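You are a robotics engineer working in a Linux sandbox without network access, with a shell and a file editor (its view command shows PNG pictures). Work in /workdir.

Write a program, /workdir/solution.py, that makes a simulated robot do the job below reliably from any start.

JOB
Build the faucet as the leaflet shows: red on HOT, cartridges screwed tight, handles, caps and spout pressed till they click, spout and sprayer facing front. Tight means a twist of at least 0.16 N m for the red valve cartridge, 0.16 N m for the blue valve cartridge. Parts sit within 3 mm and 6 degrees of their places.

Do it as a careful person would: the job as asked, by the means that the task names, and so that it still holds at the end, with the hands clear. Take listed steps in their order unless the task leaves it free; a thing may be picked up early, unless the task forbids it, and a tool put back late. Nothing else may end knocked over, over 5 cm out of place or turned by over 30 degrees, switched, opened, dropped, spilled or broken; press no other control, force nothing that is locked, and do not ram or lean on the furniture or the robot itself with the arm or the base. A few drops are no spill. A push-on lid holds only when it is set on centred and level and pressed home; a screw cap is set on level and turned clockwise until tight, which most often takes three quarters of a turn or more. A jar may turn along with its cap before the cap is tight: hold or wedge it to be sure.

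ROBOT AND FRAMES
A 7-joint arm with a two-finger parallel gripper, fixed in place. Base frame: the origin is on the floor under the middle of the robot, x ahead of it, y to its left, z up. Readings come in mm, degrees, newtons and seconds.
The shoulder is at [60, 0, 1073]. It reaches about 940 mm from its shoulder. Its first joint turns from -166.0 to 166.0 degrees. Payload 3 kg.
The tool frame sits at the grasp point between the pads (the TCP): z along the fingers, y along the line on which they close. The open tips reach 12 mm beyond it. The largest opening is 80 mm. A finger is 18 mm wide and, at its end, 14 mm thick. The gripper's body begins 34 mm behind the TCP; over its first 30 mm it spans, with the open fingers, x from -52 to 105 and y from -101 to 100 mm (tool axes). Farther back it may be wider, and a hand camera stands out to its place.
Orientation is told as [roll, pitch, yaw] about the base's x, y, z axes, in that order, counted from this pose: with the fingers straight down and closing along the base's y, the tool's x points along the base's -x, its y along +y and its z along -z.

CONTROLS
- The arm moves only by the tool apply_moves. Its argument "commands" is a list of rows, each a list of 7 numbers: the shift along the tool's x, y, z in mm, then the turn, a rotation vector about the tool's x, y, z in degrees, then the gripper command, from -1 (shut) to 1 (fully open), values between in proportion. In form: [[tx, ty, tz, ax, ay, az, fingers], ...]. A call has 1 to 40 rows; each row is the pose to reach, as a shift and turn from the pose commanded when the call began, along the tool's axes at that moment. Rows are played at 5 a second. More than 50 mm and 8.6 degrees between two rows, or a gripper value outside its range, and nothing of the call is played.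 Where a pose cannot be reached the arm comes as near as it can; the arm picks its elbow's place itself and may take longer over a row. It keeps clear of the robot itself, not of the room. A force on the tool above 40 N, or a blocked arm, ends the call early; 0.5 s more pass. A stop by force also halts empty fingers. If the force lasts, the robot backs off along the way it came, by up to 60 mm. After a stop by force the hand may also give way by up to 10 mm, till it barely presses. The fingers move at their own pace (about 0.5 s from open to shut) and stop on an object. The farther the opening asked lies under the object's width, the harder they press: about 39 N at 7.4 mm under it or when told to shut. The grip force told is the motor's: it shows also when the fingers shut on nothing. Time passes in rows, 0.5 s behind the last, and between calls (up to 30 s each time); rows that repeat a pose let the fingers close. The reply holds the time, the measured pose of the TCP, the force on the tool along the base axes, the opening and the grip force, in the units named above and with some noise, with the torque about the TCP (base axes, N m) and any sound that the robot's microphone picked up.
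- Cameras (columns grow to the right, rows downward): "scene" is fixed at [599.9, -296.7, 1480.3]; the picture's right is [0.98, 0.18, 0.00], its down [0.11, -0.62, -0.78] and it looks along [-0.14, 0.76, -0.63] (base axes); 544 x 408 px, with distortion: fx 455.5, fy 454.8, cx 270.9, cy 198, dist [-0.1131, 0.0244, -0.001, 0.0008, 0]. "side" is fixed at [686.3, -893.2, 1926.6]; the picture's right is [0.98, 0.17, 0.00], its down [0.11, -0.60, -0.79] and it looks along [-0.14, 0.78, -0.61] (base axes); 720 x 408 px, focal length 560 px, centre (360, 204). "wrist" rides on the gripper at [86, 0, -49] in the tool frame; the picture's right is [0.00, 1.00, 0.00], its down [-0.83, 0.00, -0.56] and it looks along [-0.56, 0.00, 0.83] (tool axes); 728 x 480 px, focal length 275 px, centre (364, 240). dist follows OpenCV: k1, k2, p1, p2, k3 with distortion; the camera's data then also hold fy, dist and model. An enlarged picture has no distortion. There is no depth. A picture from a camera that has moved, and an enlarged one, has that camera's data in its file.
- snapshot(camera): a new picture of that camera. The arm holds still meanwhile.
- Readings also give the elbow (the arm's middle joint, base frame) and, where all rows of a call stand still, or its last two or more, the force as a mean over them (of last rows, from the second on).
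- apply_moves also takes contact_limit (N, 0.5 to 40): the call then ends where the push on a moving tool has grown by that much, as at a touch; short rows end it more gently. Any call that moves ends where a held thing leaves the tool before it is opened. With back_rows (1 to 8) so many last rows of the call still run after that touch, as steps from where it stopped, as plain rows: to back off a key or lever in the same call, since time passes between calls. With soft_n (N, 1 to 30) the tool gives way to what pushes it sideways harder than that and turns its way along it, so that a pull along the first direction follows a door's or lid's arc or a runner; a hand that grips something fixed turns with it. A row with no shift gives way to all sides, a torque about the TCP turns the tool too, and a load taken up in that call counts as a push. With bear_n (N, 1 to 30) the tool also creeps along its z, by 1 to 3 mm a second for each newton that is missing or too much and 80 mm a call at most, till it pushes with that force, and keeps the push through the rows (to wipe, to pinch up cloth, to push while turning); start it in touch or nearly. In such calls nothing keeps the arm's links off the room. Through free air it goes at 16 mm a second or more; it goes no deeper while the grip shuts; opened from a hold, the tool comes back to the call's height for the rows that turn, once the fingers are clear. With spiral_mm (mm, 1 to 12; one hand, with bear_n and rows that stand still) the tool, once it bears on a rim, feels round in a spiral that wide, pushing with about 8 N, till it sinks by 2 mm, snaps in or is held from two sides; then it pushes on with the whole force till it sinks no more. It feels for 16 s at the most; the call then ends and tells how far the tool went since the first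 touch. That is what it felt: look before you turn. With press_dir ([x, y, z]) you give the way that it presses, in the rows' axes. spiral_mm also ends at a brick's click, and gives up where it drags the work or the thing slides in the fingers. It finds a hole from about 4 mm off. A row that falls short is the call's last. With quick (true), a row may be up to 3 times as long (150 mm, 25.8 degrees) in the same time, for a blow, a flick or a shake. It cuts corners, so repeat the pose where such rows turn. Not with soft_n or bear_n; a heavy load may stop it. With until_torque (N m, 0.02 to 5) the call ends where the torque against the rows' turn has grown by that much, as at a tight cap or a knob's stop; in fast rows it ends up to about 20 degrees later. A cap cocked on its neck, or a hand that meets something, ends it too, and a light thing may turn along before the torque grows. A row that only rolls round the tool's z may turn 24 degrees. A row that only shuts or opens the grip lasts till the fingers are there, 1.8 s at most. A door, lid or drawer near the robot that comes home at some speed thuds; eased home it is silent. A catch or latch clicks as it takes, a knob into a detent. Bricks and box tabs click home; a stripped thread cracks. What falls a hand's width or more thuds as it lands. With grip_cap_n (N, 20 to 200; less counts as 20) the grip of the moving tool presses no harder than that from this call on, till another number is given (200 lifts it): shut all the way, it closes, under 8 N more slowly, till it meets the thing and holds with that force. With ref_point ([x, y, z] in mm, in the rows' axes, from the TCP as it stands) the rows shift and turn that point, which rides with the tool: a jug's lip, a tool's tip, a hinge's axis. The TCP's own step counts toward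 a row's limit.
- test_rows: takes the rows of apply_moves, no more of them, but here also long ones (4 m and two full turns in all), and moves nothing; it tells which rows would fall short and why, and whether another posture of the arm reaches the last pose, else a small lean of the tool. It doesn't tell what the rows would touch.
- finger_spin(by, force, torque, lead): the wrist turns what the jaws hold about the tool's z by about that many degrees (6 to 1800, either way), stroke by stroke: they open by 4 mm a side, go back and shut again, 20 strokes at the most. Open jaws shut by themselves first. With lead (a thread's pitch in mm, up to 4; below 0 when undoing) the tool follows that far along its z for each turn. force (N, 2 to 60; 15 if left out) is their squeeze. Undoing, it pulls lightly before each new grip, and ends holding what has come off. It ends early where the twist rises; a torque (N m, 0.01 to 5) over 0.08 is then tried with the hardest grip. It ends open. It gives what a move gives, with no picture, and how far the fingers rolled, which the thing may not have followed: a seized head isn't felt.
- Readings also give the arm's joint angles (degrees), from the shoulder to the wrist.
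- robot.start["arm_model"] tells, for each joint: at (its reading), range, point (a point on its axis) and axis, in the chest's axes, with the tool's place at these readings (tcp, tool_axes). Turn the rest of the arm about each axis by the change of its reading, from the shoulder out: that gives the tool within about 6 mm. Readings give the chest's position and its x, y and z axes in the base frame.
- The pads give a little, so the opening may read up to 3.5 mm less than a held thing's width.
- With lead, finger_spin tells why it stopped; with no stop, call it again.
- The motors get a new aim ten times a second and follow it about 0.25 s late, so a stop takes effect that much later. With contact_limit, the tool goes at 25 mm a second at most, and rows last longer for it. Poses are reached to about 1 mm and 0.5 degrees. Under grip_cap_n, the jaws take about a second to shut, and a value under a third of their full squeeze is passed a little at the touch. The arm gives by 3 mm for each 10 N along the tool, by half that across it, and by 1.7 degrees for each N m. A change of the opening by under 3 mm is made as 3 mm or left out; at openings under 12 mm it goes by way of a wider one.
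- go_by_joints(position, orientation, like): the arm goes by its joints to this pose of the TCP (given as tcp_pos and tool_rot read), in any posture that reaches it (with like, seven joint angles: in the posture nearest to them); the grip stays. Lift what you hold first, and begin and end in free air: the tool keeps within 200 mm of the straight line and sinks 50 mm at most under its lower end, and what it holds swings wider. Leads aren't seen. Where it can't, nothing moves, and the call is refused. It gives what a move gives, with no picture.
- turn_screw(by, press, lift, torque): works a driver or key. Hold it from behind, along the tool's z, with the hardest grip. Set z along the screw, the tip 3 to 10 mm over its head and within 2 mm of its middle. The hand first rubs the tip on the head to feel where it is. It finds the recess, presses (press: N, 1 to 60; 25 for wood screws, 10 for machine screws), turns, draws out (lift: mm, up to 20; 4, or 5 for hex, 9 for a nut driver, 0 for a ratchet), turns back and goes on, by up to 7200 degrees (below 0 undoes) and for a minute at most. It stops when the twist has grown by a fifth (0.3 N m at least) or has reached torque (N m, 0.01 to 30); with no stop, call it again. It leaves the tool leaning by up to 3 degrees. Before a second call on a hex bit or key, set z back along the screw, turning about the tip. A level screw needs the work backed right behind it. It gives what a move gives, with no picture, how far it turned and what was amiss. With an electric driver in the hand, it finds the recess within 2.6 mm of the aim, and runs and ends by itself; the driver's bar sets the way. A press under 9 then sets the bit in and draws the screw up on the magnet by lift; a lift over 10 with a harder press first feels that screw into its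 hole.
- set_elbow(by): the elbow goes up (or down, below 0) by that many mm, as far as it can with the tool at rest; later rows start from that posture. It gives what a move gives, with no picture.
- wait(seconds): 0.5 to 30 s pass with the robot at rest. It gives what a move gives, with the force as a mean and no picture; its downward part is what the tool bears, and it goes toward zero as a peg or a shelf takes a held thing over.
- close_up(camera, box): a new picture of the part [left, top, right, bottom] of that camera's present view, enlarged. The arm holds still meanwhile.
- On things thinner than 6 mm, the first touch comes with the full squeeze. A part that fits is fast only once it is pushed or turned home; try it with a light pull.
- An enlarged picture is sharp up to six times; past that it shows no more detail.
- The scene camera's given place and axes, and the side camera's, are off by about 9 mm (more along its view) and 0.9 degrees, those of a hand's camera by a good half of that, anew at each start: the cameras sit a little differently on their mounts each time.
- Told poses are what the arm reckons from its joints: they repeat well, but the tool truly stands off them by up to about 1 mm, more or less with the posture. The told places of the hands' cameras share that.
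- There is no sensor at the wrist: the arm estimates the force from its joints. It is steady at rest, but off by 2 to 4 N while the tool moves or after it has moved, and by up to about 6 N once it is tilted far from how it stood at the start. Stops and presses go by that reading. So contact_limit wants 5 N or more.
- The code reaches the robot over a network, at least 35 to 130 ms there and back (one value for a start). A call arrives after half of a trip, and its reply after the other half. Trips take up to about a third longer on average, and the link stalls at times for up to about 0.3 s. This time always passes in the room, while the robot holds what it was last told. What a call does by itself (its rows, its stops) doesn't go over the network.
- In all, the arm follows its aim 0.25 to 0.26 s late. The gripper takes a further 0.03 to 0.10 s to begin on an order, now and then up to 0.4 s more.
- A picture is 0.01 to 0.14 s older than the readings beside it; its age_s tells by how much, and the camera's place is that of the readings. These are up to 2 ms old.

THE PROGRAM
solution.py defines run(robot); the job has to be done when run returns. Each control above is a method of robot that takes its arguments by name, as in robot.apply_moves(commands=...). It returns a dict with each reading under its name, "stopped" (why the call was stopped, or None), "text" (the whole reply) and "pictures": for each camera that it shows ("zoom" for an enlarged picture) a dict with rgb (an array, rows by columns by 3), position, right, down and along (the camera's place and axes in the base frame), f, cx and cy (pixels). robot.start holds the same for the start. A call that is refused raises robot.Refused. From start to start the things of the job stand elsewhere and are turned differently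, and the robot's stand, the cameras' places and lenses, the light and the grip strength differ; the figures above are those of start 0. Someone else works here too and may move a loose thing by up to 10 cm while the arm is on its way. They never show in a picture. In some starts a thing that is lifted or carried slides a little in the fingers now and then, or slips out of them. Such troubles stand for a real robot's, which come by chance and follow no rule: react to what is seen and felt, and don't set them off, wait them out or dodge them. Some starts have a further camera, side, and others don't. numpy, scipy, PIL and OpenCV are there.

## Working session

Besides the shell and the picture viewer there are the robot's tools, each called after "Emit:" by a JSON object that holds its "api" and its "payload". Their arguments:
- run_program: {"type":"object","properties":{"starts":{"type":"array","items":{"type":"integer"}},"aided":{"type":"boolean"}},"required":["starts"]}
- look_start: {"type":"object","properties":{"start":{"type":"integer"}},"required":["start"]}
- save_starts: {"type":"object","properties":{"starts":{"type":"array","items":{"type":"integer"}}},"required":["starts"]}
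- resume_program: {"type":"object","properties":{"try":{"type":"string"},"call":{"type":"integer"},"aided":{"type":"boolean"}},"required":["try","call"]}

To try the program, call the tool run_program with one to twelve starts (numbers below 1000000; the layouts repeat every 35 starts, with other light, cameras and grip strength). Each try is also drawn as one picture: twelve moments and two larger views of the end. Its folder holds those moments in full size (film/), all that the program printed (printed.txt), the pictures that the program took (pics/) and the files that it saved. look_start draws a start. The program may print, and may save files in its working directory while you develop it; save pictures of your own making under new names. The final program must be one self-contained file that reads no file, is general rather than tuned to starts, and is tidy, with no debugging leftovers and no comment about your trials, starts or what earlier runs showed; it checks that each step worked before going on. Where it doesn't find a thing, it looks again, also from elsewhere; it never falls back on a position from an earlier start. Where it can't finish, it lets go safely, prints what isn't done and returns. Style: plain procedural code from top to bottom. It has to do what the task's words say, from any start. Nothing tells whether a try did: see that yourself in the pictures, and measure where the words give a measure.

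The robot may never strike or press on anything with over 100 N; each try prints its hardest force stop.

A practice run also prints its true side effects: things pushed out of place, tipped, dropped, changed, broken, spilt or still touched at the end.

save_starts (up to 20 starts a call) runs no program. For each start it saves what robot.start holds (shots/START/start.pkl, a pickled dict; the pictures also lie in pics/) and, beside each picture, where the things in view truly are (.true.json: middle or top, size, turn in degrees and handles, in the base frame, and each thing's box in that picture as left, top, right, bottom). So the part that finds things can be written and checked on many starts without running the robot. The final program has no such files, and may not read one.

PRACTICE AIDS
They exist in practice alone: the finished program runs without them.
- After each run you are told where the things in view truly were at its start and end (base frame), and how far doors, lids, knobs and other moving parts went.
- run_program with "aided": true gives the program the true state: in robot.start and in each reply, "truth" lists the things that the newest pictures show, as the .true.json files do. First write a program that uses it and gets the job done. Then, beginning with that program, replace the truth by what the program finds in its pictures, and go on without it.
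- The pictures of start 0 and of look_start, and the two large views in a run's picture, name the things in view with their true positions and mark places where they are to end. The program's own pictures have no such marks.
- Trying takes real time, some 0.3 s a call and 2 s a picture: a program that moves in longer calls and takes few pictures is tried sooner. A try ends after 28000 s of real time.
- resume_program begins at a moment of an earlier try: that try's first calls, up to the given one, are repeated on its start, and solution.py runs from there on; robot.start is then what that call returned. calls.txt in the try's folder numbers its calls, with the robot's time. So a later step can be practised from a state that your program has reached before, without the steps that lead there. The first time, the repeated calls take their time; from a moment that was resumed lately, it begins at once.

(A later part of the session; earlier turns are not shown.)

```bash
cd /workdir && sed -n 1330,1790p solution.py
```

```text
    views = [unhidden(job, view, thing) for view in look_round(job, middle, kind['size'], [thing])]
    if kind['round']:
        rots = [rot for way in ('upright', 'lying') for rot, _ in stances_of(kind, way)]
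        rots += [yawed(yaw) @ turn([0, 28, 0]) for yaw in range(0, 360, 90)]
    else:
        rots = [thing['pose'][1] @ yawed(roll) for roll in (range(30, 360, 30) if kind is SPRAYER else (-12, 12))]
    pose, score = fit_loose(kind, views, [thing['pose']] + [(middle - rot @ kind['middle'], rot) for rot in rots])
    if score < 0.36 or floats(job, thing, pose):
        return False
    middle, rots = point_of(pose, kind['middle']), [pose[1]] + (rots[:1] if score > 0.6 else rots)
    for rival in rivals_of(kind):
        if fit_loose(rival, views, [(middle - rot @ rival['middle'], rot) for rot in rots])[1] > score + 0.03:
            return False
    # The collar is the same either way up.
    thing['pose'] = end_for_end(kind, pose) if kind is COLLAR and pose[1][2, 2] < -0.3 else pose
    return True


def confirm(job, thing):
    """Checks in a new view that the thing is still where it was seen, unless it is hidden from there."""
    kind = thing['kind']
    view = unhidden(job, look(job, middle_of(thing), kind['size'] + 15), thing)
    pose, score = fit(kind['shape'], thing['pose'], [view], (1.5, 1.5, 0.5, 1, 1, 1), (4, 2.5, 1.5), kind['middle'])
    gone = score < 0.25 or np.linalg.norm(point_of(pose, kind['middle']) - middle_of(thing)) > 3.5
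    if gone and in_plain_view(job, view, thing):
        raise Trouble(f"the {kind['name']} is no longer where it was seen")


def measure_hold(job, views):
    """Corrects the pose of the held part in the hand; it may have slid or swung between the pads."""
    held, tool = job['held'], job['tool']
    kind, known = held['kind'], held.get('known', held['pose'])
    slack = (2, 0.3, 2, 0.7, 3, 0.7) if kind['round'] else (2, 0.4, 2, 2, 3, 1.5)
    reaches = (6, 4, 2.5, 1.5, 1, 0.8) if kind['size'] > 20 else (3, 2, 1.5, 1, 0.8)
    down = unit(-tool[1][2] * [1, 0, 1])
    slides = [0 * down, 7 * down, 14 * down, 21 * down, 6 * down[::-1] * [1, 0, -1], 6 * down[::-1] * [-1, 0, 1]]
    tilts = (0, 10, -10, 22, -22) if kind['round'] else (0, 5, -5, 12, -12, 22, -22)
    guesses = [(slide, tilt, False) for tilt in tilts for slide in slides]
    # In a gleam, a black part can look lighter than what is behind it.
    guesses.insert(1, (0 * down, 0, kind['round']))
    best = held['pose'], 0
    for slide, tilt, glossy in guesses:
        if best[1] < 0.8 * held['score']:
            guess = chain(tool, chain((slide, turn([0, tilt, 0])), known))
            pose, score = fit(kind['shape'], guess, [dict(view, glossy=glossy) for view in views], slack, reaches,
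                              inverse(known)[0], tool[1])
            pose = chain(inverse(tool), pose)
            score -= 0.1 * any((*slide, tilt, glossy)) + 0.1 * apart(pose, known)[1] / kind['size']
            best = max(best, (pose, score), key=lambda found: found[1])
    if best[1] > (0.32 if kind['round'] else 0.2):
        # Later fits start from the first one, unless the part has plainly slid, so that their errors don't add up.
        stays = 'known' in held and max(apart(best[0], known)) < 7
        held.update(pose=best[0], score=min(best[1], 0.7), known=known if stays else best[0])


def measure_site(job, view, x):
    """Corrects the body's position from a close view of one of its places, and tells whether it shows there."""
    shape = [piece for piece in firm_shape(job) if piece['at'][0] == x]
    pose, score = fit(shape, job['body'], [view], (1.5, 1.5, 0, 0, 0, 0), (4, 2.5, 1.5, 1, 0.8))
    there = score > 0.25 and apart(pose, job['body'])[0] < 4
    job['body'] = pose if there else job['body']
    return there


def scene_views(job, point):
    """An enlarged view of the scene camera, aligned on the body, or none where the body doesn't show well."""
    view = look(job, point, 170, 'scene')
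    score = fit(firm_shape(job), job['body'], [behind(view, [in_hand(job)])], (0,) * 6, (4, 3, 2, 1.5),
                mount_slack=(2, 2, 2, 0.1, 0.1, 0.1))[1]
    return [view] if score > 0.35 else []


def seated(job, thing, x, height):
    """Whether a close view shows the part upright at its place on the body, at a height and facing front."""
    kind = thing['kind']
    home = chain(job['body'], (np.array([x, 0, height]), np.eye(3)))
    shape = kind['shape'] + moved(plain([piece for piece in assembly(job) if piece['at'][0] == x]), [-x, 0, -height])
    views = [look(job, point_of(home, kind['middle']), kind['size'] + 15)]
    for wide in (False, True):
        views += look_round(job, point_of(home, kind['middle']), kind['size']) if wide else []
        pose, score = fit(shape, home, views, (0.7, 0.7, 3, 1, 1, 3), (5, 3, 2, 1.2))
        off, rot = chain(inverse(home), pose)
        tilt = angle_between(rot[:, 2], UP) if kind['round'] else apart(pose, home)[1]
        shows = score > (0.15 if wide and kind['joint'] == 'loose' else 0.3)
        if shows and np.hypot(*off[:2]) < 2.8 and abs(off[2]) < 2.6 and tilt < 5:
            return True
    return False


# ---------------------------------------------------------------- handling parts

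def locate(job, kind, x):
    """The loose part of a kind that is nearest to its place, freshly seen."""
    refuted = []
    for tries in range(11):
        if tries == 2:
            # A part that slipped out over its place may have fallen right onto it.
            job['things'].append(dict(kind=kind, pose=home_site(kind, job['body'], x)['pose'], score=0, rise=50))
        elif tries:
            survey(job, refuted[-2:] if tries % 3 != 1 else [])
        things = [thing for thing in job['things'] if thing['kind'] is kind]
        place = point_of(job['body'], (x, 0, 0))
        thing = min(things, key=lambda each: np.linalg.norm(each['pose'][0] - place), default=None)
        if thing and not inspect(job, thing):
            job['things'] = [other for other in job['things'] if other is not thing]
            refuted.append(thing)
        elif thing:
            job['rear'] = max(REAR, point_of(chain(inverse(job['board']), thing['pose']), kind['skin'])[:, 1].max() + 8)
            foot = point_of(inverse(job['body']), thing['pose'][0])
            thing['on_body'] = np.hypot(foot[0] - x, foot[1]) < 8 and thing['pose'][1][2, 2] > 0.9
            thing['rise'] = max(kind['hover'] - foot[2], 12) if thing['on_body'] else 50
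            return thing
    raise Lost(f"the {kind['name']} is not to be seen")


def in_stand(job, thing):
    place, rot = thing['pose']
    return not thing['kind']['round'] and rot[2, 2] > 0.98 and place[2] < job['board'][0][2] + 10


def spare_sites(job, kind, x, blocks):
    """Where a part can be left to be taken anew: on the board, and a tall one also turned at its place."""
    lying = stances_of(kind, 'lying')
    if not kind['round']:
        turned = [home_site(kind, job['body'], x, yaw) for yaw in range(30, 360, 30)]
        return turned + board_sites(kind, job['board'], blocks, lying[::5])
    sites = board_sites(kind, job['board'], blocks, stances_of(kind, 'upright') + lying[:12:2])
    # A cap is so low that the leaning hand can turn it over only by letting it go a little over the board.
    return sites + [dict(site, pose=shifted(site['pose'], 16 * UP), cost=200) for site in sites if 'stubby' in kind]


def plan_direct(job, thing, x, blocks, whim=0):
    return plan_move(thing, [home_site(thing['kind'], job['body'], x)], blocks, whim)


def plan_step(job, thing, x, whim):
    """How to take a part to its place: at once, or else by way of a pose in which it is taken anew."""
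    kind, blocks = thing['kind'], obstacles(job, [thing])
    plans = [plan_direct(job, thing, x, blocks, whim)]
    if plans[0]['cost'] > 140 + whim:
        sites = spare_sites(job, kind, x, blocks)
        upright = [dict(site, cost=100) for site in sites if site['pose'][1][2, 2] > 0.9]
        plans.append(plan_move(thing, sites, blocks, whim, [home_site(kind, job['body'], x)] + upright[::2]))
        if in_stand(job, thing):
            plans.append(plan_swing(thing, blocks,
                                    lambda pose: 30 + plan_direct(job, dict(thing, pose=pose), x, blocks)['cost']))
    return min(plans, key=lambda plan: plan['cost'])


def take(job, thing, grasp):
    """Grips a thing and lifts it. Gives False, with the hand free again, if it sits fast on the body."""
    kind = thing['kind']
    goal = chain(thing['pose'], grasp['pose'])
    set_fingers(job, grasp['width'] + 2 * GAP)
    travel(job, backed(goal, APPROACH))
    confirm(job, thing)
    go(job, backed(goal, 30), 8)
    go(job, goal, 4, contact_limit=9)
    confirm(job, thing)
    set_fingers(job, 0)
    if not (grasp['width'] - 5 if grasp['exact'] else 5) < job['reading']['grip_width'] < grasp['width'] + 5:
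        raise Trouble(f"the fingers did not close on the {kind['name']}")
    place, rot = chain(inverse(job['tool']), thing['pose'])
    if kind['round'] and grasp['exact']:
        level = swing(rot[:, 2], rot[:, 2] * [1, 0, 1])
        place, rot = level @ place * [1, 0, 1], level @ rot
    job['things'] = [other for other in job['things'] if other is not thing]
    job['held'] = dict(grasp, kind=kind, pose=(place, rot), score=0.6)
    if thing['on_body'] and play(job, line(job['tool'], shifted(job['tool'], 6 * UP), 0.6), contact_limit=9):
        release(job)
        return False
    go(job, shifted(goal, thing['rise'] * UP), 8)
    if grasp['exact']:
        measure_hold(job, [look(job, middle_of(in_hand(job)) - 8 * UP, kind['size'] + 16)])
    return True


def release(job):
    """Opens the fingers and draws them off the part."""
    thing = dict(in_hand(job), rise=50)
    job['held'] = None
    job['things'].append(thing)
    set_fingers(job, thing['width'] + 2 * GAP)
    go(job, backed(job['tool'], APPROACH), 10)


def placing(job, site, spins):
    """The best tool pose that has the held part at a site, with its cost; a round part may be spun about its axis."""
    kind, (place, rot) = job['held']['kind'], site['pose']
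    rots = [rot]
    if kind['round']:
        now = in_hand(job)['pose'][1]
        rots = [turn(spin * rot[:, 2]) @ swing(now[:, 2], rot[:, 2]) @ now for spin in spins]
    poses = [chain((place, each), inverse(job['held']['pose'])) for each in rots]
    places, rots = (np.array([pose[i] for pose in poses]) for i in (0, 1))
    costs = stop_costs(job['held']['width'], places, rots, site['hover'], obstacles(job))
    return poses[costs.argmin()], costs.min()


def bring(job, site, extra):
    """Carries the held part over a site, extra higher than it is aimed from; gives the tool pose for its rest there."""
    goal, cost = placing(job, site, range(0, 360, 5))
    if not np.isfinite(cost):
        raise Trouble(f"the {job['held']['kind']['name']} can't be put down as it is held")
    travel(job, shifted(goal, (site['hover'] + extra) * UP))
    return goal


def aim(job, site):
    """Lines the held part up over its place on the body by sight, and gives the tool pose at which it has slid down."""
    kind = job['held']['kind']
    on_body = chain(inverse(job['body']), site['pose'])
    for _ in range(6):
        foot = in_hand(job)['pose'][0]
        views = [look(job, (middle_of(in_hand(job)) + foot) / 2 - 14 * UP, max(kind['size'] + 12, 46))]
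        found = measure_site(job, behind(views[0], [in_hand(job)]), site['x']) or body_stays(job)
        if found:
            measure_hold(job, views + (scene_views(job, foot) if not kind['round'] else []))
        else:
            draw_back(job)
            survey(job)
        site['pose'] = chain(job['body'], on_body)
        goal, cost = placing(job, site, [0])
        hover = shifted(goal, site['hover'] * UP)
        distance, angle = apart(hover, job['tool'])
        if not found or angle > 6 or not np.isfinite(cost):
            bring(job, site, 0)
        elif distance > 4:
            go(job, hover, 8)
        else:
            return goal
    raise Trouble(f"the {kind['name']} could not be lined up")


def body_stays(job):
    """Whether a whole view shows the body where it is thought to be."""
    pose, score = fit(assembly(job), job['body'], [behind(look(job), [in_hand(job)])], (1, 1, 0, 0, 0, 0.3), (4, 3, 2))
    return score > 0.3 and max(apart(pose, job['body'])) < 2


def lower(job, goal, site, feel):
    """Lets the held part down till it touches, feels for the fit if told to, and tells whether it slid to its rest."""
    def height():
        return job['tool'][0][2] - goal[0][2]

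    def sink():
        heights = [height()]
        while heights[-1] > -20:
            heights.append(heights[-1] - (1 if heights[-1] < 3 or heights[-1] > site['entry'] - 3 else 2.5))
        play(job, [shifted(job['tool'], (each - heights[0]) * UP) for each in heights[1:]], contact_limit=6)

    close_in(job, shifted(goal, (site['entry'] + 3) * UP), job['held']['pose'][0])
    sink()
    if feel and height() > max(site['entry'] - 3, 2.5):
        bear(job, 6, 3, spiral_mm=1.5 + feel)
        sink()
    for _ in range(3):
        if 2 < height() < site['entry'] - 3:
            bear(job, 9, 12, soft_n=4)
    return height() < 2.5


def put(job, site):
    """Sets the held part at a site, presses it home where it has to click, and lets go. Tells whether it clicked."""
    kind = job['held']['kind']
    if site['x'] is None:
        goal = bring(job, site, 0)
        play(job, line(job['tool'], shifted(goal, -5 * UP), 1.5), contact_limit=6)
        release(job)
        return False
    # The hand comes in high, as the part may have slid down in the fingers on the way.
    bring(job, site, 14)
    for tries in range(5):
        goal = aim(job, site)
        job['snaps'] = 0
        if lower(job, goal, site, tries + kind['round']):
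            for force in (16, 24, 30, 30) if site['final'] and kind['joint'] == 'click' else ():
                if not job['snaps']:
                    bear(job, force, 10)
            release(job)
            return job['snaps'] > 0
        go(job, shifted(job['tool'], (goal[0][2] + site['hover'] - job['tool'][0][2]) * UP), 6)
    raise Trouble(f"the {kind['name']} would not go down")


def screw(job, kind, x):
    """Turns a cartridge that stands in its seat, and tells whether it took the torque twice running."""
    place = point_of(job['body'], kind['middle'] + [x, 0, kind['rest'] + 3])
    goal = place, pointing(bearing_of(place))
    set_fingers(job, kind['width'] + 2 * GAP)
    travel(job, backed(goal, APPROACH))
    close_in(job, goal, np.zeros(3), contact_limit=9)
    tight = 0
    for _ in range(6):
        if tight < 2:
            stopped = call(job, 'finger_spin', by=1200, force=15, torque=0.25, lead=2)
            tight = tight + 1 if 'torque asked' in str(stopped) else 0
    job['opening'] = job['reading']['grip_width']
    go(job, backed(job['tool'], APPROACH), 10)
    return tight == 2


def make_room(job, thing, x):
    """Swings the spout round in its stand where that eases the way to a thing, and tells whether it did."""
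    spout = next((other for other in job['things'] if other['kind'] is SPOUT and in_stand(job, other)), None)
    if spout is None or spout is thing:
        return False
    others = obstacles(job, [thing, spout])

    def hardship(pose):
        blocks = others + (blocks_of(SPOUT['shape'], pose) if pose else [])
        by_stages = 130 + min(take_costs(grip, thing, blocks).min() for grip in grips_of(thing['kind']))
        return min(plan_direct(job, thing, x, blocks)['cost'], by_stages)

    now = hardship(spout['pose'])
    if not hardship(None) < now - 80:
        return False
    spout = locate(job, SPOUT, POST)
    if not any(other is thing for other in job['things']):
        return True
    blocks = obstacles(job, [spout])
    plan = plan_swing(spout, blocks, lambda pose: hardship(pose)
                      + 0.2 * min(plan_direct(job, dict(spout, pose=pose), POST, blocks)['cost'], 160))
    if plan['cost'] < now:
        swivel(job, spout, plan)
    return plan['cost'] < now


def swivel(job, thing, plan):
    """Swings a tall part round in its stand."""
    thing['rise'] = SWING_RISE
    take(job, thing, plan['grasp'])
    follow(job, [swung(job['tool'], plan['pivot'], angle) for angle in np.linspace(0, plan['angle'], 40)])
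    play(job, line(job['tool'], shifted(job['tool'], -(SWING_RISE + 4) * UP), 1), contact_limit=6)
    release(job)


def set_aside(job):
    """Puts the held part down where it does no harm; at the worst just as it hangs from the upright hand."""
    kind, (place, rot), blocks = job['held']['kind'], job['held']['pose'], obstacles(job)
    x = next(x for each, x in STEPS[len(job['built']):] + STEPS if each is kind)
    height = max(point_of((place, rot), kind['skin'])[:, 2].max(), 15) - place[2]
    hanging = board_sites(kind, job['board'], blocks, [(pointing(yaw) @ rot, height) for yaw in range(0, 360, 45)])
    sites = spare_sites(job, kind, x, blocks) + [dict(site, cost=300) for site in hanging]
    put(job, min(sites, key=lambda site: site['cost'] + placing(job, site, range(0, 360, 15))[1]))


def draw_back(job):
    """Takes the hand up out of the kit, and from far out also in towards the robot."""
    if not job['held']:
        set_fingers(job, max(job['opening'], min(job['reading']['grip_width'] + 2 * GAP, 80)))
    for _ in range(4):
        place, rot = job['tool']
        height, radius = place[2] - job['board'][0][2], radius_of(place)
        if height > 110 and radius > 620:
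            radius = max(radius - 25, 620)
        goal = at_bearing(bearing_of(place), radius, place[2] + 60), rot
        if height < 260 and np.isfinite(strain_of([goal], load_balls(job), [])[0]):
            go(job, goal, 12)


def recover(job):
    """After trouble: frees the hand and looks at the board anew."""
    draw_back(job)
    if job['held']:
        set_aside(job)
        draw_back(job)
    survey(job)


def build(job, kind, x):
    """Does one step of the leaflet and checks it."""
    why, failures = None, 0
    for _ in range(12):
        try:
            if why:
                recover(job)
                why = None
            unwind(job)
            thing = locate(job, kind, x)
            plan = plan_step(job, thing, x, 10 * failures)
            if plan['cost'] > 160 and make_room(job, thing, x):
                continue
            if not np.isfinite(plan['cost']):
                raise Trouble(f"the hand has no way to move the {kind['name']}")
            if 'angle' in plan:
                swivel(job, thing, plan)
                continue
            fast = put(job, plan['site']) if take(job, thing, plan['grasp']) else True
            if not plan['site']['final']:
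                continue
            if kind['joint'] == 'thread':
                fast = (fast or seated(job, thing, x, kind['rest'])) and screw(job, kind, x)
            if (fast or kind['joint'] == 'loose') and seated(job, thing, x, kind['home']):
                job['things'].pop()
                job['built'].append((kind, x))
                return
            raise Trouble(f"the {kind['name']} is not home")
        except Trouble as trouble:
            why, failures = trouble, failures + 1
    raise why or Trouble(f"the {kind['name']} did not get to its place")


# ---------------------------------------------------------------- the job

def new_job(robot):
    job = dict(robot=robot, held=None, body=None, board=None, things=[], built=[], lenses={}, snaps=0, surveys=0,
               rear=REAR, opening=min(robot.start['grip_width'], 80))
    note(job, robot.start)
    for name in ('wrist', 'scene'):
        view = make_view(robot.start['pictures'][name], np.zeros(6))
        pose = view['place'], view['axes'].T
        job['lenses'][name] = dict(pose=chain(inverse(job['tool']), pose) if name == 'wrist' else pose, f=view['f'],
                                   middle=view['middle'], mount=view['mount'],
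                                   frame=np.array(view['clear'].shape[::-1]))
    return job


def align_scene_camera(job):
    """Fits the scene camera's mount to the body as the hand camera has measured it."""
    view = look(job, point_of(job['body'], (0, 0, 45)), 170, 'scene')
    lens = job['lenses']['scene']
    fits = []
    for shift in [(x, y) for x in (0, -24, 24) for y in (0, -24, 24)]:
        lens['mount'][:] = *shift, 0, 0, 0, 0
        score = fit(BODY, job['body'], [view], (0,) * 6, (18, 14, 10, 6, 4, 2),
                    mount_slack=(8, 8, 12, 0.9, 0.9, 0.9))[1]
        fits.append((score, lens['mount'].tolist()))
    lens['mount'][:] = max(fits)[1]


def let_go(job):
    """Ends with nothing in the hand and the hand clear of the kit."""
    try:
        if job['held']:
            draw_back(job)
            set_aside(job)
    except Trouble:
        if job['held']:
            play(job, line(job['tool'], shifted(job['tool'], -300 * UP), 4), contact_limit=7)
            release(job)
    set_fingers(job, max(job['opening'], 40))
    travel(job, high_station(job))


def run(robot):
    job = new_job(robot)
    try:
        list_parts(job, first_look(job))
        align_scene_camera(job)
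        for kind, x in STEPS:
            build(job, kind, x)
    except (Trouble, Lost, robot.Refused) as why:
        print(f'Stopped: {why}. Not done:', ', '.join(kind['name'] for kind, _ in STEPS[len(job['built']):]))
    try:
        let_go(job)
    except (Trouble, robot.Refused) as why:
        print(f'The hand could not be drawn clear: {why}.')
```

Emit:
{"api": "run_program", "payload": {"starts": [96,97,98,99,100,101,102,103,104,105,106,107], "aided": false}}

```text
start 96: the program ran to its end; ended at 1223 s after 586 calls; force stops 0; side effects: none; picture: runs/036_start96/film.png
truly, at the start (base frame, mm): faucet body middle [390.0, 517.0, 792.0], turned 70.0 degrees; valve cover middle [249.0, 660.0, 770.0], turned -90.0 degrees; valve cover middle [426.0, 250.0, 770.0], turned -171.0 degrees; spout collar middle [91.0, 604.0, 761.0], turned -133.0 degrees; side sprayer middle [707.0, 325.0, 808.0], turned -44.0 degrees; red valve cartridge middle [285.0, 723.0, 778.0], turned -44.0 degrees; red ringed handle middle [180.0, 595.0, 771.0], turned -44.0 degrees; red index cap middle [223.0, 572.0, 759.0], turned 77.0 degrees; blue valve cartridge middle [631.0, 359.0, 767.0], turned -67.0 degrees; blue ringed handle middle [501.0, 279.0, 771.0], turned -44.0 degrees; blue index cap middle [450.0, 331.0, 759.0], turned -122.0 degrees; gooseneck spout middle [191.0, 785.0, 860.0], turned -45.0 degrees; gray kit board middle [400.0, 498.0, 763.0], turned -44.0 degrees
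truly, at the end (base frame, mm): faucet body middle [390.0, 517.0, 792.0], turned 70.0 degrees; valve cover middle [412.0, 579.0, 806.0], turned -121.0 degrees; valve cover middle [344.0, 390.0, 806.0], turned -161.0 degrees; spout collar middle [377.0, 485.0, 797.0], turned 145.0 degrees; side sprayer middle [532.0, 459.0, 767.0], turned 102.0 degrees; red valve cartridge middle [344.0, 391.0, 815.0], turned -154.0 degrees; red ringed handle middle [344.0, 391.0, 844.0], turned -99.0 degrees; red index cap middle [344.0, 391.0, 863.0], turned 56.0 degrees; blue valve cartridge middle [412.0, 578.0, 815.0], turned -44.0 degrees; blue ringed handle middle [412.0, 578.0, 844.0], turned -20.0 degrees; blue index cap middle [412.0, 578.0, 863.0], turned -72.0 degrees; gooseneck spout middle [431.0, 465.0, 916.0], turned 70.0 degrees; gray kit board middle [400.0, 498.0, 763.0], turned -44.0 degrees
Stopped: the hand has no way to move the sprayer. Not done: sprayer

start 97: the program ran to its end; ended at 767 s after 377 calls; force stops 0; side effects: none; picture: runs/036_start97/film.png
truly, at the start (base frame, mm): faucet body middle [594.0, -116.0, 792.0], turned 88.0 degrees; valve cover middle [457.0, 190.0, 770.0], turned -11.0 degrees; valve cover middle [601.0, -462.0, 770.0], turned -80.0 degrees; spout collar middle [428.0, -104.0, 761.0], turned 106.0 degrees; side sprayer middle [667.0, -457.0, 808.0], turned -92.0 degrees; red valve cartridge middle [675.0, 123.0, 778.0], turned -92.0 degrees; red ringed handle middle [510.0, 114.0, 771.0], turned -92.0 degrees; red index cap middle [512.0, 32.0, 759.0], turned -95.0 degrees; blue valve cartridge middle [658.0, -357.0, 778.0], turned -92.0 degrees; blue ringed handle middle [494.0, -336.0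, 771.0], turned -92.0 degrees; blue index cap middle [501.0, -260.0, 759.0], turned 137.0 degrees; gooseneck spout middle [659.0, 234.0, 860.0], turned -92.0 degrees; gray kit board middle [587.0, -114.0, 763.0], turned -92.0 degrees
truly, at the end (base frame, mm): faucet body middle [593.0, -116.0, 792.0], turned 88.0 degrees; valve cover middle [595.0, -52.0, 806.0], turned -26.0 degrees; valve cover middle [588.0, -250.0, 806.0], turned 25.0 degrees; spout collar middle [592.0, -150.0, 797.0], turned 107.0 degrees; side sprayer middle [605.0, 23.0, 830.0], turned 87.0 degrees; red valve cartridge middle [589.0, -251.0, 815.0], turned 173.0 degrees; red ringed handle middle [589.0, -251.0, 844.0], turned -117.0 degrees; red index cap middle [589.0, -251.0, 863.0], turned -108.0 degrees; blue valve cartridge middle [595.0, -51.0, 815.0], turned -21.0 degrees; blue ringed handle middle [595.0, -51.0, 844.0], turned -92.0 degrees; blue index cap middle [595.0, -51.0, 863.0], turned 132.0 degrees; gooseneck spout middle [649.0, -153.0, 916.0], turned 88.0 degrees; gray kit board middle [587.0, -114.0, 763.0], turned -92.0 degrees

start 98: the program ran to its end; ended at 747 s after 381 calls; force stops 0; side effects: none; picture: runs/036_start98/film.png
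truly, at the start (base frame, mm): faucet body middle [382.0, 555.0, 792.0], turned -45.0 degrees; valve cover middle [244.0, 516.0, 770.0], turned 146.0 degrees; valve cover middle [508.0, 362.0, 770.0], turned -52.0 degrees; spout collar middle [443.0, 668.0, 761.0], turned 135.0 degrees; side sprayer middle [660.0, 353.0, 808.0], turned -45.0 degrees; red valve cartridge middle [239.0, 752.0, 778.0], turned -45.0 degrees; red ringed handle middle [134.0, 624.0, 771.0], turned -45.0 degrees; red index cap middle [189.0, 544.0, 759.0], turned 56.0 degrees; blue valve cartridge middle [580.0, 414.0, 778.0], turned -45.0 degrees; blue ringed handle middle [454.0, 308.0, 771.0], turned -45.0 degrees; blue index cap middle [396.0, 348.0, 759.0], turned 50.0 degrees; gooseneck spout middle [146.0, 815.0, 860.0], turned -45.0 degrees
truly, at the end (base frame, mm): faucet body middle [381.0, 555.0, 792.0], turned -45.0 degrees; valve cover middle [285.0, 649.0, 806.0], turned 131.0 degrees; valve cover middle [428.0, 508.0, 806.0], turned -97.0 degrees; spout collar middle [357.0, 579.0, 797.0], turned 162.0 degrees; side sprayer middle [475.0, 451.0, 830.0], turned -45.0 degrees; red valve cartridge middle [285.0, 649.0, 815.0], turned -79.0 degrees; red ringed handle middle [285.0, 649.0, 844.0], turned -54.0 degrees; red index cap middle [285.0, 649.0, 863.0], turned 50.0 degrees; blue valve cartridge middle [428.0, 509.0, 815.0], turned 15.0 degrees; blue ringed handle middle [428.0, 509.0, 844.0], turned -28.0 degrees; blue index cap middle [428.0, 509.0, 863.0], turned 62.0 degrees; gooseneck spout middle [317.0, 539.0, 916.0], turned -45.0 degrees; gray kit board middle [354.0, 526.0, 763.0], turned -45.0 degrees

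start 99: the program ran to its end; ended at 762 s after 376 calls; force stops 0; side effects: none; picture: runs/036_start99/film.png
truly, at the start (base frame, mm): faucet body middle [413.0, 465.0, 792.0], turned 145.0 degrees; valve cover middle [186.0, 397.0, 770.0], turned 153.0 degrees; valve cover middle [251.0, 361.0, 770.0], turned -11.0 degrees; spout collar middle [339.0, 349.0, 761.0], turned -133.0 degrees; side sprayer middle [651.0, 260.0, 808.0], turned -45.0 degrees; red valve cartridge middle [234.0, 664.0, 778.0], turned -45.0 degrees; red ringed handle middle [128.0, 537.0, 771.0], turned -45.0 degrees; red index cap middle [154.0, 486.0, 759.0], turned 35.0 degrees; blue valve cartridge middle [572.0, 323.0, 778.0], turned -45.0 degrees; blue ringed handle middle [430.0, 227.0, 771.0], turned -17.0 degrees; blue index cap middle [370.0, 292.0, 759.0], turned -45.0 degrees; gooseneck spout middle [142.0, 728.0, 860.0], turned -46.0 degrees; gray kit board middle [346.0, 437.0, 763.0], turned -45.0 degrees
truly, at the end (base frame, mm): faucet body middle [413.0, 465.0, 792.0], turned 145.0 degrees; valve cover middle [359.0, 502.0, 806.0], turned 148.0 degrees; valve cover middle [523.0, 386.0, 806.0], turned -6.0 degrees; spout collar middle [441.0, 444.0, 797.0], turned -83.0 degrees; side sprayer middle [303.0, 551.0, 830.0], turned 144.0 degrees; red valve cartridge middle [523.0, 386.0, 815.0], turned -111.0 degrees; red ringed handle middle [523.0, 386.0, 844.0], turned -90.0 degrees; red index cap middle [523.0, 386.0, 863.0], turned -4.0 degrees; blue valve cartridge middle [360.0, 502.0, 815.0], turned 30.0 degrees; blue ringed handle middle [360.0, 502.0, 844.0], turned 13.0 degrees; blue index cap middle [360.0, 502.0, 863.0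], turned -29.0 degrees; gooseneck spout middle [474.0, 490.0, 916.0], turned 144.0 degrees; gray kit board middle [347.0, 437.0, 763.0], turned -45.0 degrees

start 100: the program ran to its end; ended at 966 s after 484 calls; force stops 0; side effects: none; picture: runs/036_start100/film.png
truly, at the start (base frame, mm): faucet body middle [402.0, 479.0, 792.0], turned -45.0 degrees; valve cover middle [162.0, 833.0, 770.0], turned 87.0 degrees; valve cover middle [759.0, 285.0, 770.0], turned -45.0 degrees; spout collar middle [555.0, 187.0, 761.0], turned -124.0 degrees; side sprayer middle [679.0, 276.0, 808.0], turned -45.0 degrees; red valve cartridge middle [260.0, 677.0, 778.0], turned -45.0 degrees; red ringed handle middle [154.0, 549.0, 771.0], turned -45.0 degrees; red index cap middle [228.0, 475.0, 759.0], turned -45.0 degrees; blue valve cartridge middle [600.0, 338.0, 778.0], turned -45.0 degrees; blue ringed handle middle [473.0, 232.0, 771.0], turned -45.0 degrees; blue index cap middle [426.0, 270.0, 759.0], turned 136.0 degrees; gooseneck spout middle [167.0, 740.0, 860.0], turned -45.0 degrees
truly, at the end (base frame, mm): faucet body middle [401.0, 479.0, 792.0], turned -45.0 degrees; valve cover middle [306.0, 575.0, 806.0], turned 68.0 degrees; valve cover middle [447.0, 433.0, 806.0], turned -50.0 degrees; spout collar middle [377.0, 504.0, 797.0], turned -70.0 degrees; side sprayer middle [495.0, 374.0, 830.0], turned -45.0 degrees; red valve cartridge middle [306.0, 574.0, 815.0], turned -74.0 degrees; red ringed handle middle [306.0, 574.0, 844.0], turned -118.0 degrees; red index cap middle [306.0, 574.0, 863.0], turned -35.0 degrees; blue valve cartridge middle [447.0, 433.0, 815.0], turned 62.0 degrees; blue ringed handle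 middle [447.0, 433.0, 844.0], turned -10.0 degrees; blue index cap middle [447.0, 433.0, 863.0], turned 147.0 degrees; gooseneck spout middle [337.0, 463.0, 916.0], turned -45.0 degrees; gray kit board middle [374.0, 451.0, 763.0], turned -45.0 degrees

start 101: the program ran to its end; ended at 850 s after 428 calls; force stops 0; side effects: none; picture: runs/036_start101/film.png
truly, at the start (base frame, mm): faucet body middle [413.0, 470.0, 792.0], turned -47.0 degrees; valve cover middle [121.0, 752.0, 770.0], turned 30.0 degrees; valve cover middle [692.0, 159.0, 770.0], turned 147.0 degrees; spout collar middle [567.0, 265.0, 761.0], turned 159.0 degrees; side sprayer middle [683.0, 257.0, 808.0], turned -47.0 degrees; red valve cartridge middle [278.0, 673.0, 778.0], turned -47.0 degrees; red ringed handle middle [176.0, 531.0, 771.0], turned 165.0 degrees; red index cap middle [240.0, 473.0, 759.0], turned -47.0 degrees; blue valve cartridge middle [606.0, 322.0, 778.0], turned -47.0 degrees; blue ringed handle middle [475.0, 197.0, 771.0], turned 58.0 degrees; blue index cap middle [404.0, 297.0, 759.0], turned -47.0 degrees; gooseneck spout middle [188.0, 740.0, 860.0], turned -47.0 degrees; gray kit board middle [384.0, 443.0, 763.0], turned -47.0 degrees
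truly, at the end (base frame, mm): faucet body middle [412.0, 470.0, 792.0], turned -47.0 degrees; valve cover middle [320.0, 569.0, 806.0], turned -173.0 degrees; valve cover middle [457.0, 423.0, 806.0], turned -78.0 degrees; spout collar middle [388.0, 495.0, 797.0], turned -105.0 degrees; side sprayer middle [502.0, 362.0, 830.0], turned -47.0 degrees; red valve cartridge middle [320.0, 569.0, 815.0], turned -97.0 degrees; red ringed handle middle [320.0, 569.0, 844.0], turned 155.0 degrees; red index cap middle [320.0, 569.0, 863.0], turned -36.0 degrees; blue valve cartridge middle [457.0, 422.0, 815.0], turned -1.0 degrees; blue ringed handle middle [457.0, 422.0, 844.0], turned 79.0 degrees; blue index cap middle [457.0, 422.0, 863.0], turned -43.0 degrees; gooseneck spout middle [347.0, 457.0, 916.0], turned -47.0 degrees; gray kit board middle [384.0, 443.0, 763.0], turned -47.0 degrees

start 102: the program ran to its end; ended at 1111 s after 526 calls; force stops 0; side effects: none; picture: runs/036_start102/film.png
truly, at the start (base frame, mm): faucet body middle [540.0, 478.0, 792.0], turned -46.0 degrees; valve cover middle [530.0, 663.0, 770.0], turned 47.0 degrees; valve cover middle [895.0, 188.0, 761.0], turned -124.0 degrees; spout collar middle [423.0, 293.0, 758.0], turned 174.0 degrees; side sprayer middle [815.0, 272.0, 808.0], turned -46.0 degrees; red valve cartridge middle [400.0, 677.0, 778.0], turned -46.0 degrees; red ringed handle middle [293.0, 551.0, 771.0], turned -46.0 degrees; red index cap middle [367.0, 476.0, 759.0], turned -46.0 degrees; blue valve cartridge middle [737.0, 335.0, 778.0], turned -46.0 degrees; blue ringed handle middle [608.0, 230.0, 771.0], turned -46.0 degrees; blue index cap middle [535.0, 305.0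, 759.0], turned -46.0 degrees; gooseneck spout middle [308.0, 742.0, 860.0], turned -46.0 degrees; gray kit board middle [511.0, 450.0, 763.0], turned -46.0 degrees
truly, at the end (base frame, mm): faucet body middle [539.0, 477.0, 792.0], turned -46.0 degrees; valve cover middle [444.0, 574.0, 806.0], turned 33.0 degrees; valve cover middle [585.0, 430.0, 806.0], turned -77.0 degrees; spout collar middle [515.0, 502.0, 797.0], turned 121.0 degrees; side sprayer middle [631.0, 372.0, 830.0], turned -46.0 degrees; red valve cartridge middle [445.0, 574.0, 815.0], turned -93.0 degrees; red ringed handle middle [445.0, 574.0, 845.0], turned -160.0 degrees; red index cap middle [445.0, 574.0, 863.0], turned -45.0 degrees; blue valve cartridge middle [585.0, 431.0, 815.0], turned 0.0 degrees; blue ringed handle middle [585.0, 431.0, 844.0], turned -31.0 degrees; blue index cap middle [585.0, 431.0, 863.0], turned -40.0 degrees; gooseneck spout middle [474.0, 463.0, 916.0], turned -46.0 degrees; gray kit board middle [512.0, 450.0, 763.0], turned -46.0 degrees

start 103: the program ran to its end; ended at 957 s after 481 calls; force stops 0; side effects: none; picture: runs/036_start103/film.png
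truly, at the start (base frame, mm): faucet body middle [591.0, 523.0, 792.0], turned -42.0 degrees; valve cover middle [204.0, 753.0, 770.0], turned 103.0 degrees; valve cover middle [729.0, 195.0, 770.0], turned -142.0 degrees; spout collar middle [514.0, 351.0, 761.0], turned -159.0 degrees; side sprayer middle [819.0, 305.0, 808.0], turned -43.0 degrees; red valve cartridge middle [388.0, 693.0, 778.0], turned -43.0 degrees; red ringed handle middle [286.0, 562.0, 771.0], turned -43.0 degrees; red index cap middle [311.0, 518.0, 759.0], turned -130.0 degrees; blue valve cartridge middle [738.0, 364.0, 778.0], turned -43.0 degrees; blue ringed handle middle [602.0, 247.0, 771.0], turned -135.0 degrees; blue index cap middle [559.0, 290.0, 759.0], turned -55.0 degrees; gooseneck spout middle [293.0, 753.0, 860.0], turned -43.0 degrees
truly, at the end (base frame, mm): faucet body middle [591.0, 523.0, 792.0], turned -42.0 degrees; valve cover middle [491.0, 613.0, 806.0], turned 38.0 degrees; valve cover middle [639.0, 480.0, 806.0], turned -136.0 degrees; spout collar middle [565.0, 547.0, 797.0], turned 155.0 degrees; side sprayer middle [689.0, 424.0, 830.0], turned -42.0 degrees; red valve cartridge middle [491.0, 614.0, 815.0], turned -56.0 degrees; red ringed handle middle [491.0, 614.0, 844.0], turned -58.0 degrees; red index cap middle [491.0, 614.0, 863.0], turned -141.0 degrees; blue valve cartridge middle [639.0, 480.0, 815.0], turned 12.0 degrees; blue ringed handle middle [639.0, 480.0, 844.0], turned -105.0 degrees; blue index cap middle [639.0, 480.0, 863.0], turned -44.0 degrees; gooseneck spout middle [527.0, 504.0, 916.0], turned -42.0 degrees; gray kit board middle [508.0, 470.0, 763.0], turned -43.0 degrees

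start 104: the program ran to its end; ended at 897 s after 417 calls; force stops 0; side effects: none; picture: runs/036_start104/film.png
truly, at the start (base frame, mm): faucet body middle [497.0, -361.0, 792.0], turned 50.0 degrees; valve cover middle [455.0, -124.0, 770.0], turned -70.0 degrees; valve cover middle [292.0, -240.0, 770.0], turned -130.0 degrees; spout collar middle [512.0, -23.0, 758.0], turned 107.0 degrees; side sprayer middle [256.0, -612.0, 808.0], turned -138.0 degrees; red valve cartridge middle [677.0, -213.0, 778.0], turned -138.0 degrees; red ringed handle middle [555.0, -101.0, 771.0], turned -138.0 degrees; red index cap middle [507.0, -156.0, 759.0], turned -32.0 degrees; blue valve cartridge middle [322.0, -536.0, 778.0], turned -138.0 degrees; blue ringed handle middle [222.0, -404.0, 771.0], turned -138.0 degrees; blue index cap middle [297.0, -361.0, 759.0], turned -161.0 degrees; gooseneck spout middle [745.0, -123.0, 860.0], turned -138.0 degrees; gray kit board middle [446.0, -315.0, 763.0], turned -138.0 degrees
truly, at the end (base frame, mm): faucet body middle [496.0, -360.0, 792.0], turned 50.0 degrees; valve cover middle [409.0, -463.0, 806.0], turned -80.0 degrees; valve cover middle [538.0, -310.0, 806.0], turned -113.0 degrees; spout collar middle [474.0, -386.0, 797.0], turned -96.0 degrees; side sprayer middle [593.0, -258.0, 830.0], turned 51.0 degrees; red valve cartridge middle [409.0, -463.0, 815.0], turned 142.0 degrees; red ringed handle middle [409.0, -463.0, 844.0], turned -177.0 degrees; red index cap middle [409.0, -463.0, 863.0], turned -68.0 degrees; blue valve cartridge middle [538.0, -310.0, 815.0], turned -77.0 degrees; blue ringed handle middle [538.0, -310.0, 844.0], turned -103.0 degrees; blue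 index cap middle [538.0, -310.0, 863.0], turned -135.0 degrees; gooseneck spout middle [517.0, -423.0, 916.0], turned 50.0 degrees; gray kit board middle [446.0, -315.0, 763.0], turned -138.0 degrees

start 105: the program ran to its end; ended at 757 s after 382 calls; force stops 0; side effects: none; picture: runs/036_start105/film.png
truly, at the start (base frame, mm): faucet body middle [549.0, 473.0, 792.0], turned -46.0 degrees; valve cover middle [240.0, 472.0, 764.0], turned 133.0 degrees; valve cover middle [477.0, 382.0, 770.0], turned -149.0 degrees; spout collar middle [243.0, 610.0, 761.0], turned 36.0 degrees; side sprayer middle [822.0, 264.0, 808.0], turned -46.0 degrees; red valve cartridge middle [412.0, 674.0, 778.0], turned -46.0 degrees; red ringed handle middle [303.0, 549.0, 771.0], turned -46.0 degrees; red index cap middle [383.0, 455.0, 759.0], turned 20.0 degrees; blue valve cartridge middle [744.0, 327.0, 778.0], turned -46.0 degrees; blue ringed handle middle [614.0, 224.0, 771.0], turned -46.0 degrees; blue index cap middle [554.0, 259.0, 759.0], turned -126.0 degrees; gooseneck spout middle [320.0, 739.0, 860.0], turned -46.0 degrees
truly, at the end (base frame, mm): faucet body middle [549.0, 473.0, 792.0], turned -46.0 degrees; valve cover middle [594.0, 427.0, 806.0], turned 94.0 degrees; valve cover middle [455.0, 570.0, 806.0], turned -124.0 degrees; spout collar middle [525.0, 497.0, 797.0], turned 61.0 degrees; side sprayer middle [640.0, 366.0, 830.0], turned -46.0 degrees; red valve cartridge middle [455.0, 570.0, 815.0], turned -96.0 degrees; red ringed handle middle [455.0, 570.0, 844.0], turned -56.0 degrees; red index cap middle [455.0, 570.0, 863.0], turned 23.0 degrees; blue valve cartridge middle [594.0, 426.0, 815.0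], turned 49.0 degrees; blue ringed handle middle [594.0, 426.0, 844.0], turned -32.0 degrees; blue index cap middle [594.0, 426.0, 863.0], turned -115.0 degrees; gooseneck spout middle [483.0, 459.0, 916.0], turned -46.0 degrees; gray kit board middle [520.0, 445.0, 763.0], turned -46.0 degrees

start 106: the program ran to its end; ended at 980 s after 478 calls; force stops 0; side effects: none; picture: runs/036_start106/film.png
truly, at the start (base frame, mm): faucet body middle [453.0, -356.0, 792.0], turned -137.0 degrees; valve cover middle [356.0, -201.0, 770.0], turned 132.0 degrees; valve cover middle [109.0, -451.0, 770.0], turned 11.0 degrees; spout collar middle [648.0, -314.0, 761.0], turned -156.0 degrees; side sprayer middle [241.0, -626.0, 808.0], turned -137.0 degrees; red valve cartridge middle [631.0, -221.0, 767.0], turned -165.0 degrees; red ringed handle middle [532.0, -111.0, 771.0], turned -137.0 degrees; red index cap middle [455.0, -183.0, 759.0], turned -137.0 degrees; blue valve cartridge middle [305.0, -549.0, 778.0], turned -137.0 degrees; blue ringed handle middle [203.0, -418.0, 771.0], turned -137.0 degrees; blue index cap middle [274.0, -370.0, 759.0], turned -13.0 degrees; gooseneck spout middle [722.0, -130.0, 860.0], turned -137.0 degrees; gray kit board middle [426.0, -327.0, 763.0], turned -137.0 degrees; faucet leaflet middle [586.0, -639.0, 873.0], turned -130.0 degrees
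truly, at the end (base frame, mm): faucet body middle [453.0, -356.0, 792.0], turned -137.0 degrees; valve cover middle [551.0, -263.0, 806.0], turned 137.0 degrees; valve cover middle [405.0, -400.0, 806.0], turned 32.0 degrees; spout collar middle [478.0, -332.0, 797.0], turned -70.0 degrees; side sprayer middle [345.0, -445.0, 830.0], turned -137.0 degrees; red valve cartridge middle [551.0, -263.0, 815.0], turned 88.0 degrees; red ringed handle middle [551.0, -263.0, 844.0], turned -152.0 degrees; red index cap middle [551.0, -263.0, 863.0], turned -143.0 degrees; blue valve cartridge middle [405.0, -400.0, 815.0], turned -91.0 degrees; blue ringed handle middle [405.0, -400.0, 844.0], turned -117.0 degrees; blue index cap middle [405.0, -400.0, 863.0], turned -20.0 degrees; gooseneck spout middle [440.0, -290.0, 916.0], turned -137.0 degrees; gray kit board middle [426.0, -327.0, 763.0], turned -137.0 degrees; faucet leaflet middle [586.0, -639.0, 873.0], turned -130.0 degrees

start 107: the program ran to its end; ended at 841 s after 429 calls; force stops 0; side effects: none; picture: runs/036_start107/film.png
truly, at the start (base frame, mm): faucet body middle [394.0, 472.0, 792.0], turned -46.0 degrees; valve cover middle [299.0, 769.0, 765.0], turned 6.0 degrees; valve cover middle [490.0, 513.0, 770.0], turned 155.0 degrees; spout collar middle [414.0, 622.0, 761.0], turned -9.0 degrees; side sprayer middle [669.0, 265.0, 808.0], turned -46.0 degrees; red valve cartridge middle [255.0, 671.0, 778.0], turned -46.0 degrees; red ringed handle middle [148.0, 545.0, 771.0], turned -46.0 degrees; red index cap middle [199.0, 496.0, 759.0], turned -41.0 degrees; blue valve cartridge middle [591.0, 328.0, 778.0], turned -46.0 degrees; blue ringed handle middle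 [462.0, 223.0, 771.0], turned -46.0 degrees; blue index cap middle [389.0, 298.0, 759.0], turned -46.0 degrees; gooseneck spout middle [163.0, 736.0, 860.0], turned -46.0 degrees; gray kit board middle [366.0, 444.0, 763.0], turned -46.0 degrees
truly, at the end (base frame, mm): faucet body middle [394.0, 471.0, 792.0], turned -46.0 degrees; valve cover middle [301.0, 568.0, 806.0], turned 129.0 degrees; valve cover middle [440.0, 424.0, 806.0], turned -170.0 degrees; spout collar middle [370.0, 496.0, 797.0], turned -74.0 degrees; side sprayer middle [487.0, 365.0, 830.0], turned -45.0 degrees; red valve cartridge middle [300.0, 568.0, 815.0], turned -75.0 degrees; red ringed handle middle [300.0, 568.0, 844.0], turned -60.0 degrees; red index cap middle [300.0, 568.0, 863.0], turned -51.0 degrees; blue valve cartridge middle [440.0, 425.0, 815.0], turned -1.0 degrees; blue ringed handle middle [440.0, 425.0, 844.0], turned -26.0 degrees; blue index cap middle [440.0, 425.0, 863.0], turned -42.0 degrees; gooseneck spout middle [329.0, 457.0, 916.0], turned -46.0 degrees; gray kit board middle [366.0, 444.0, 763.0], turned -46.0 degrees
```

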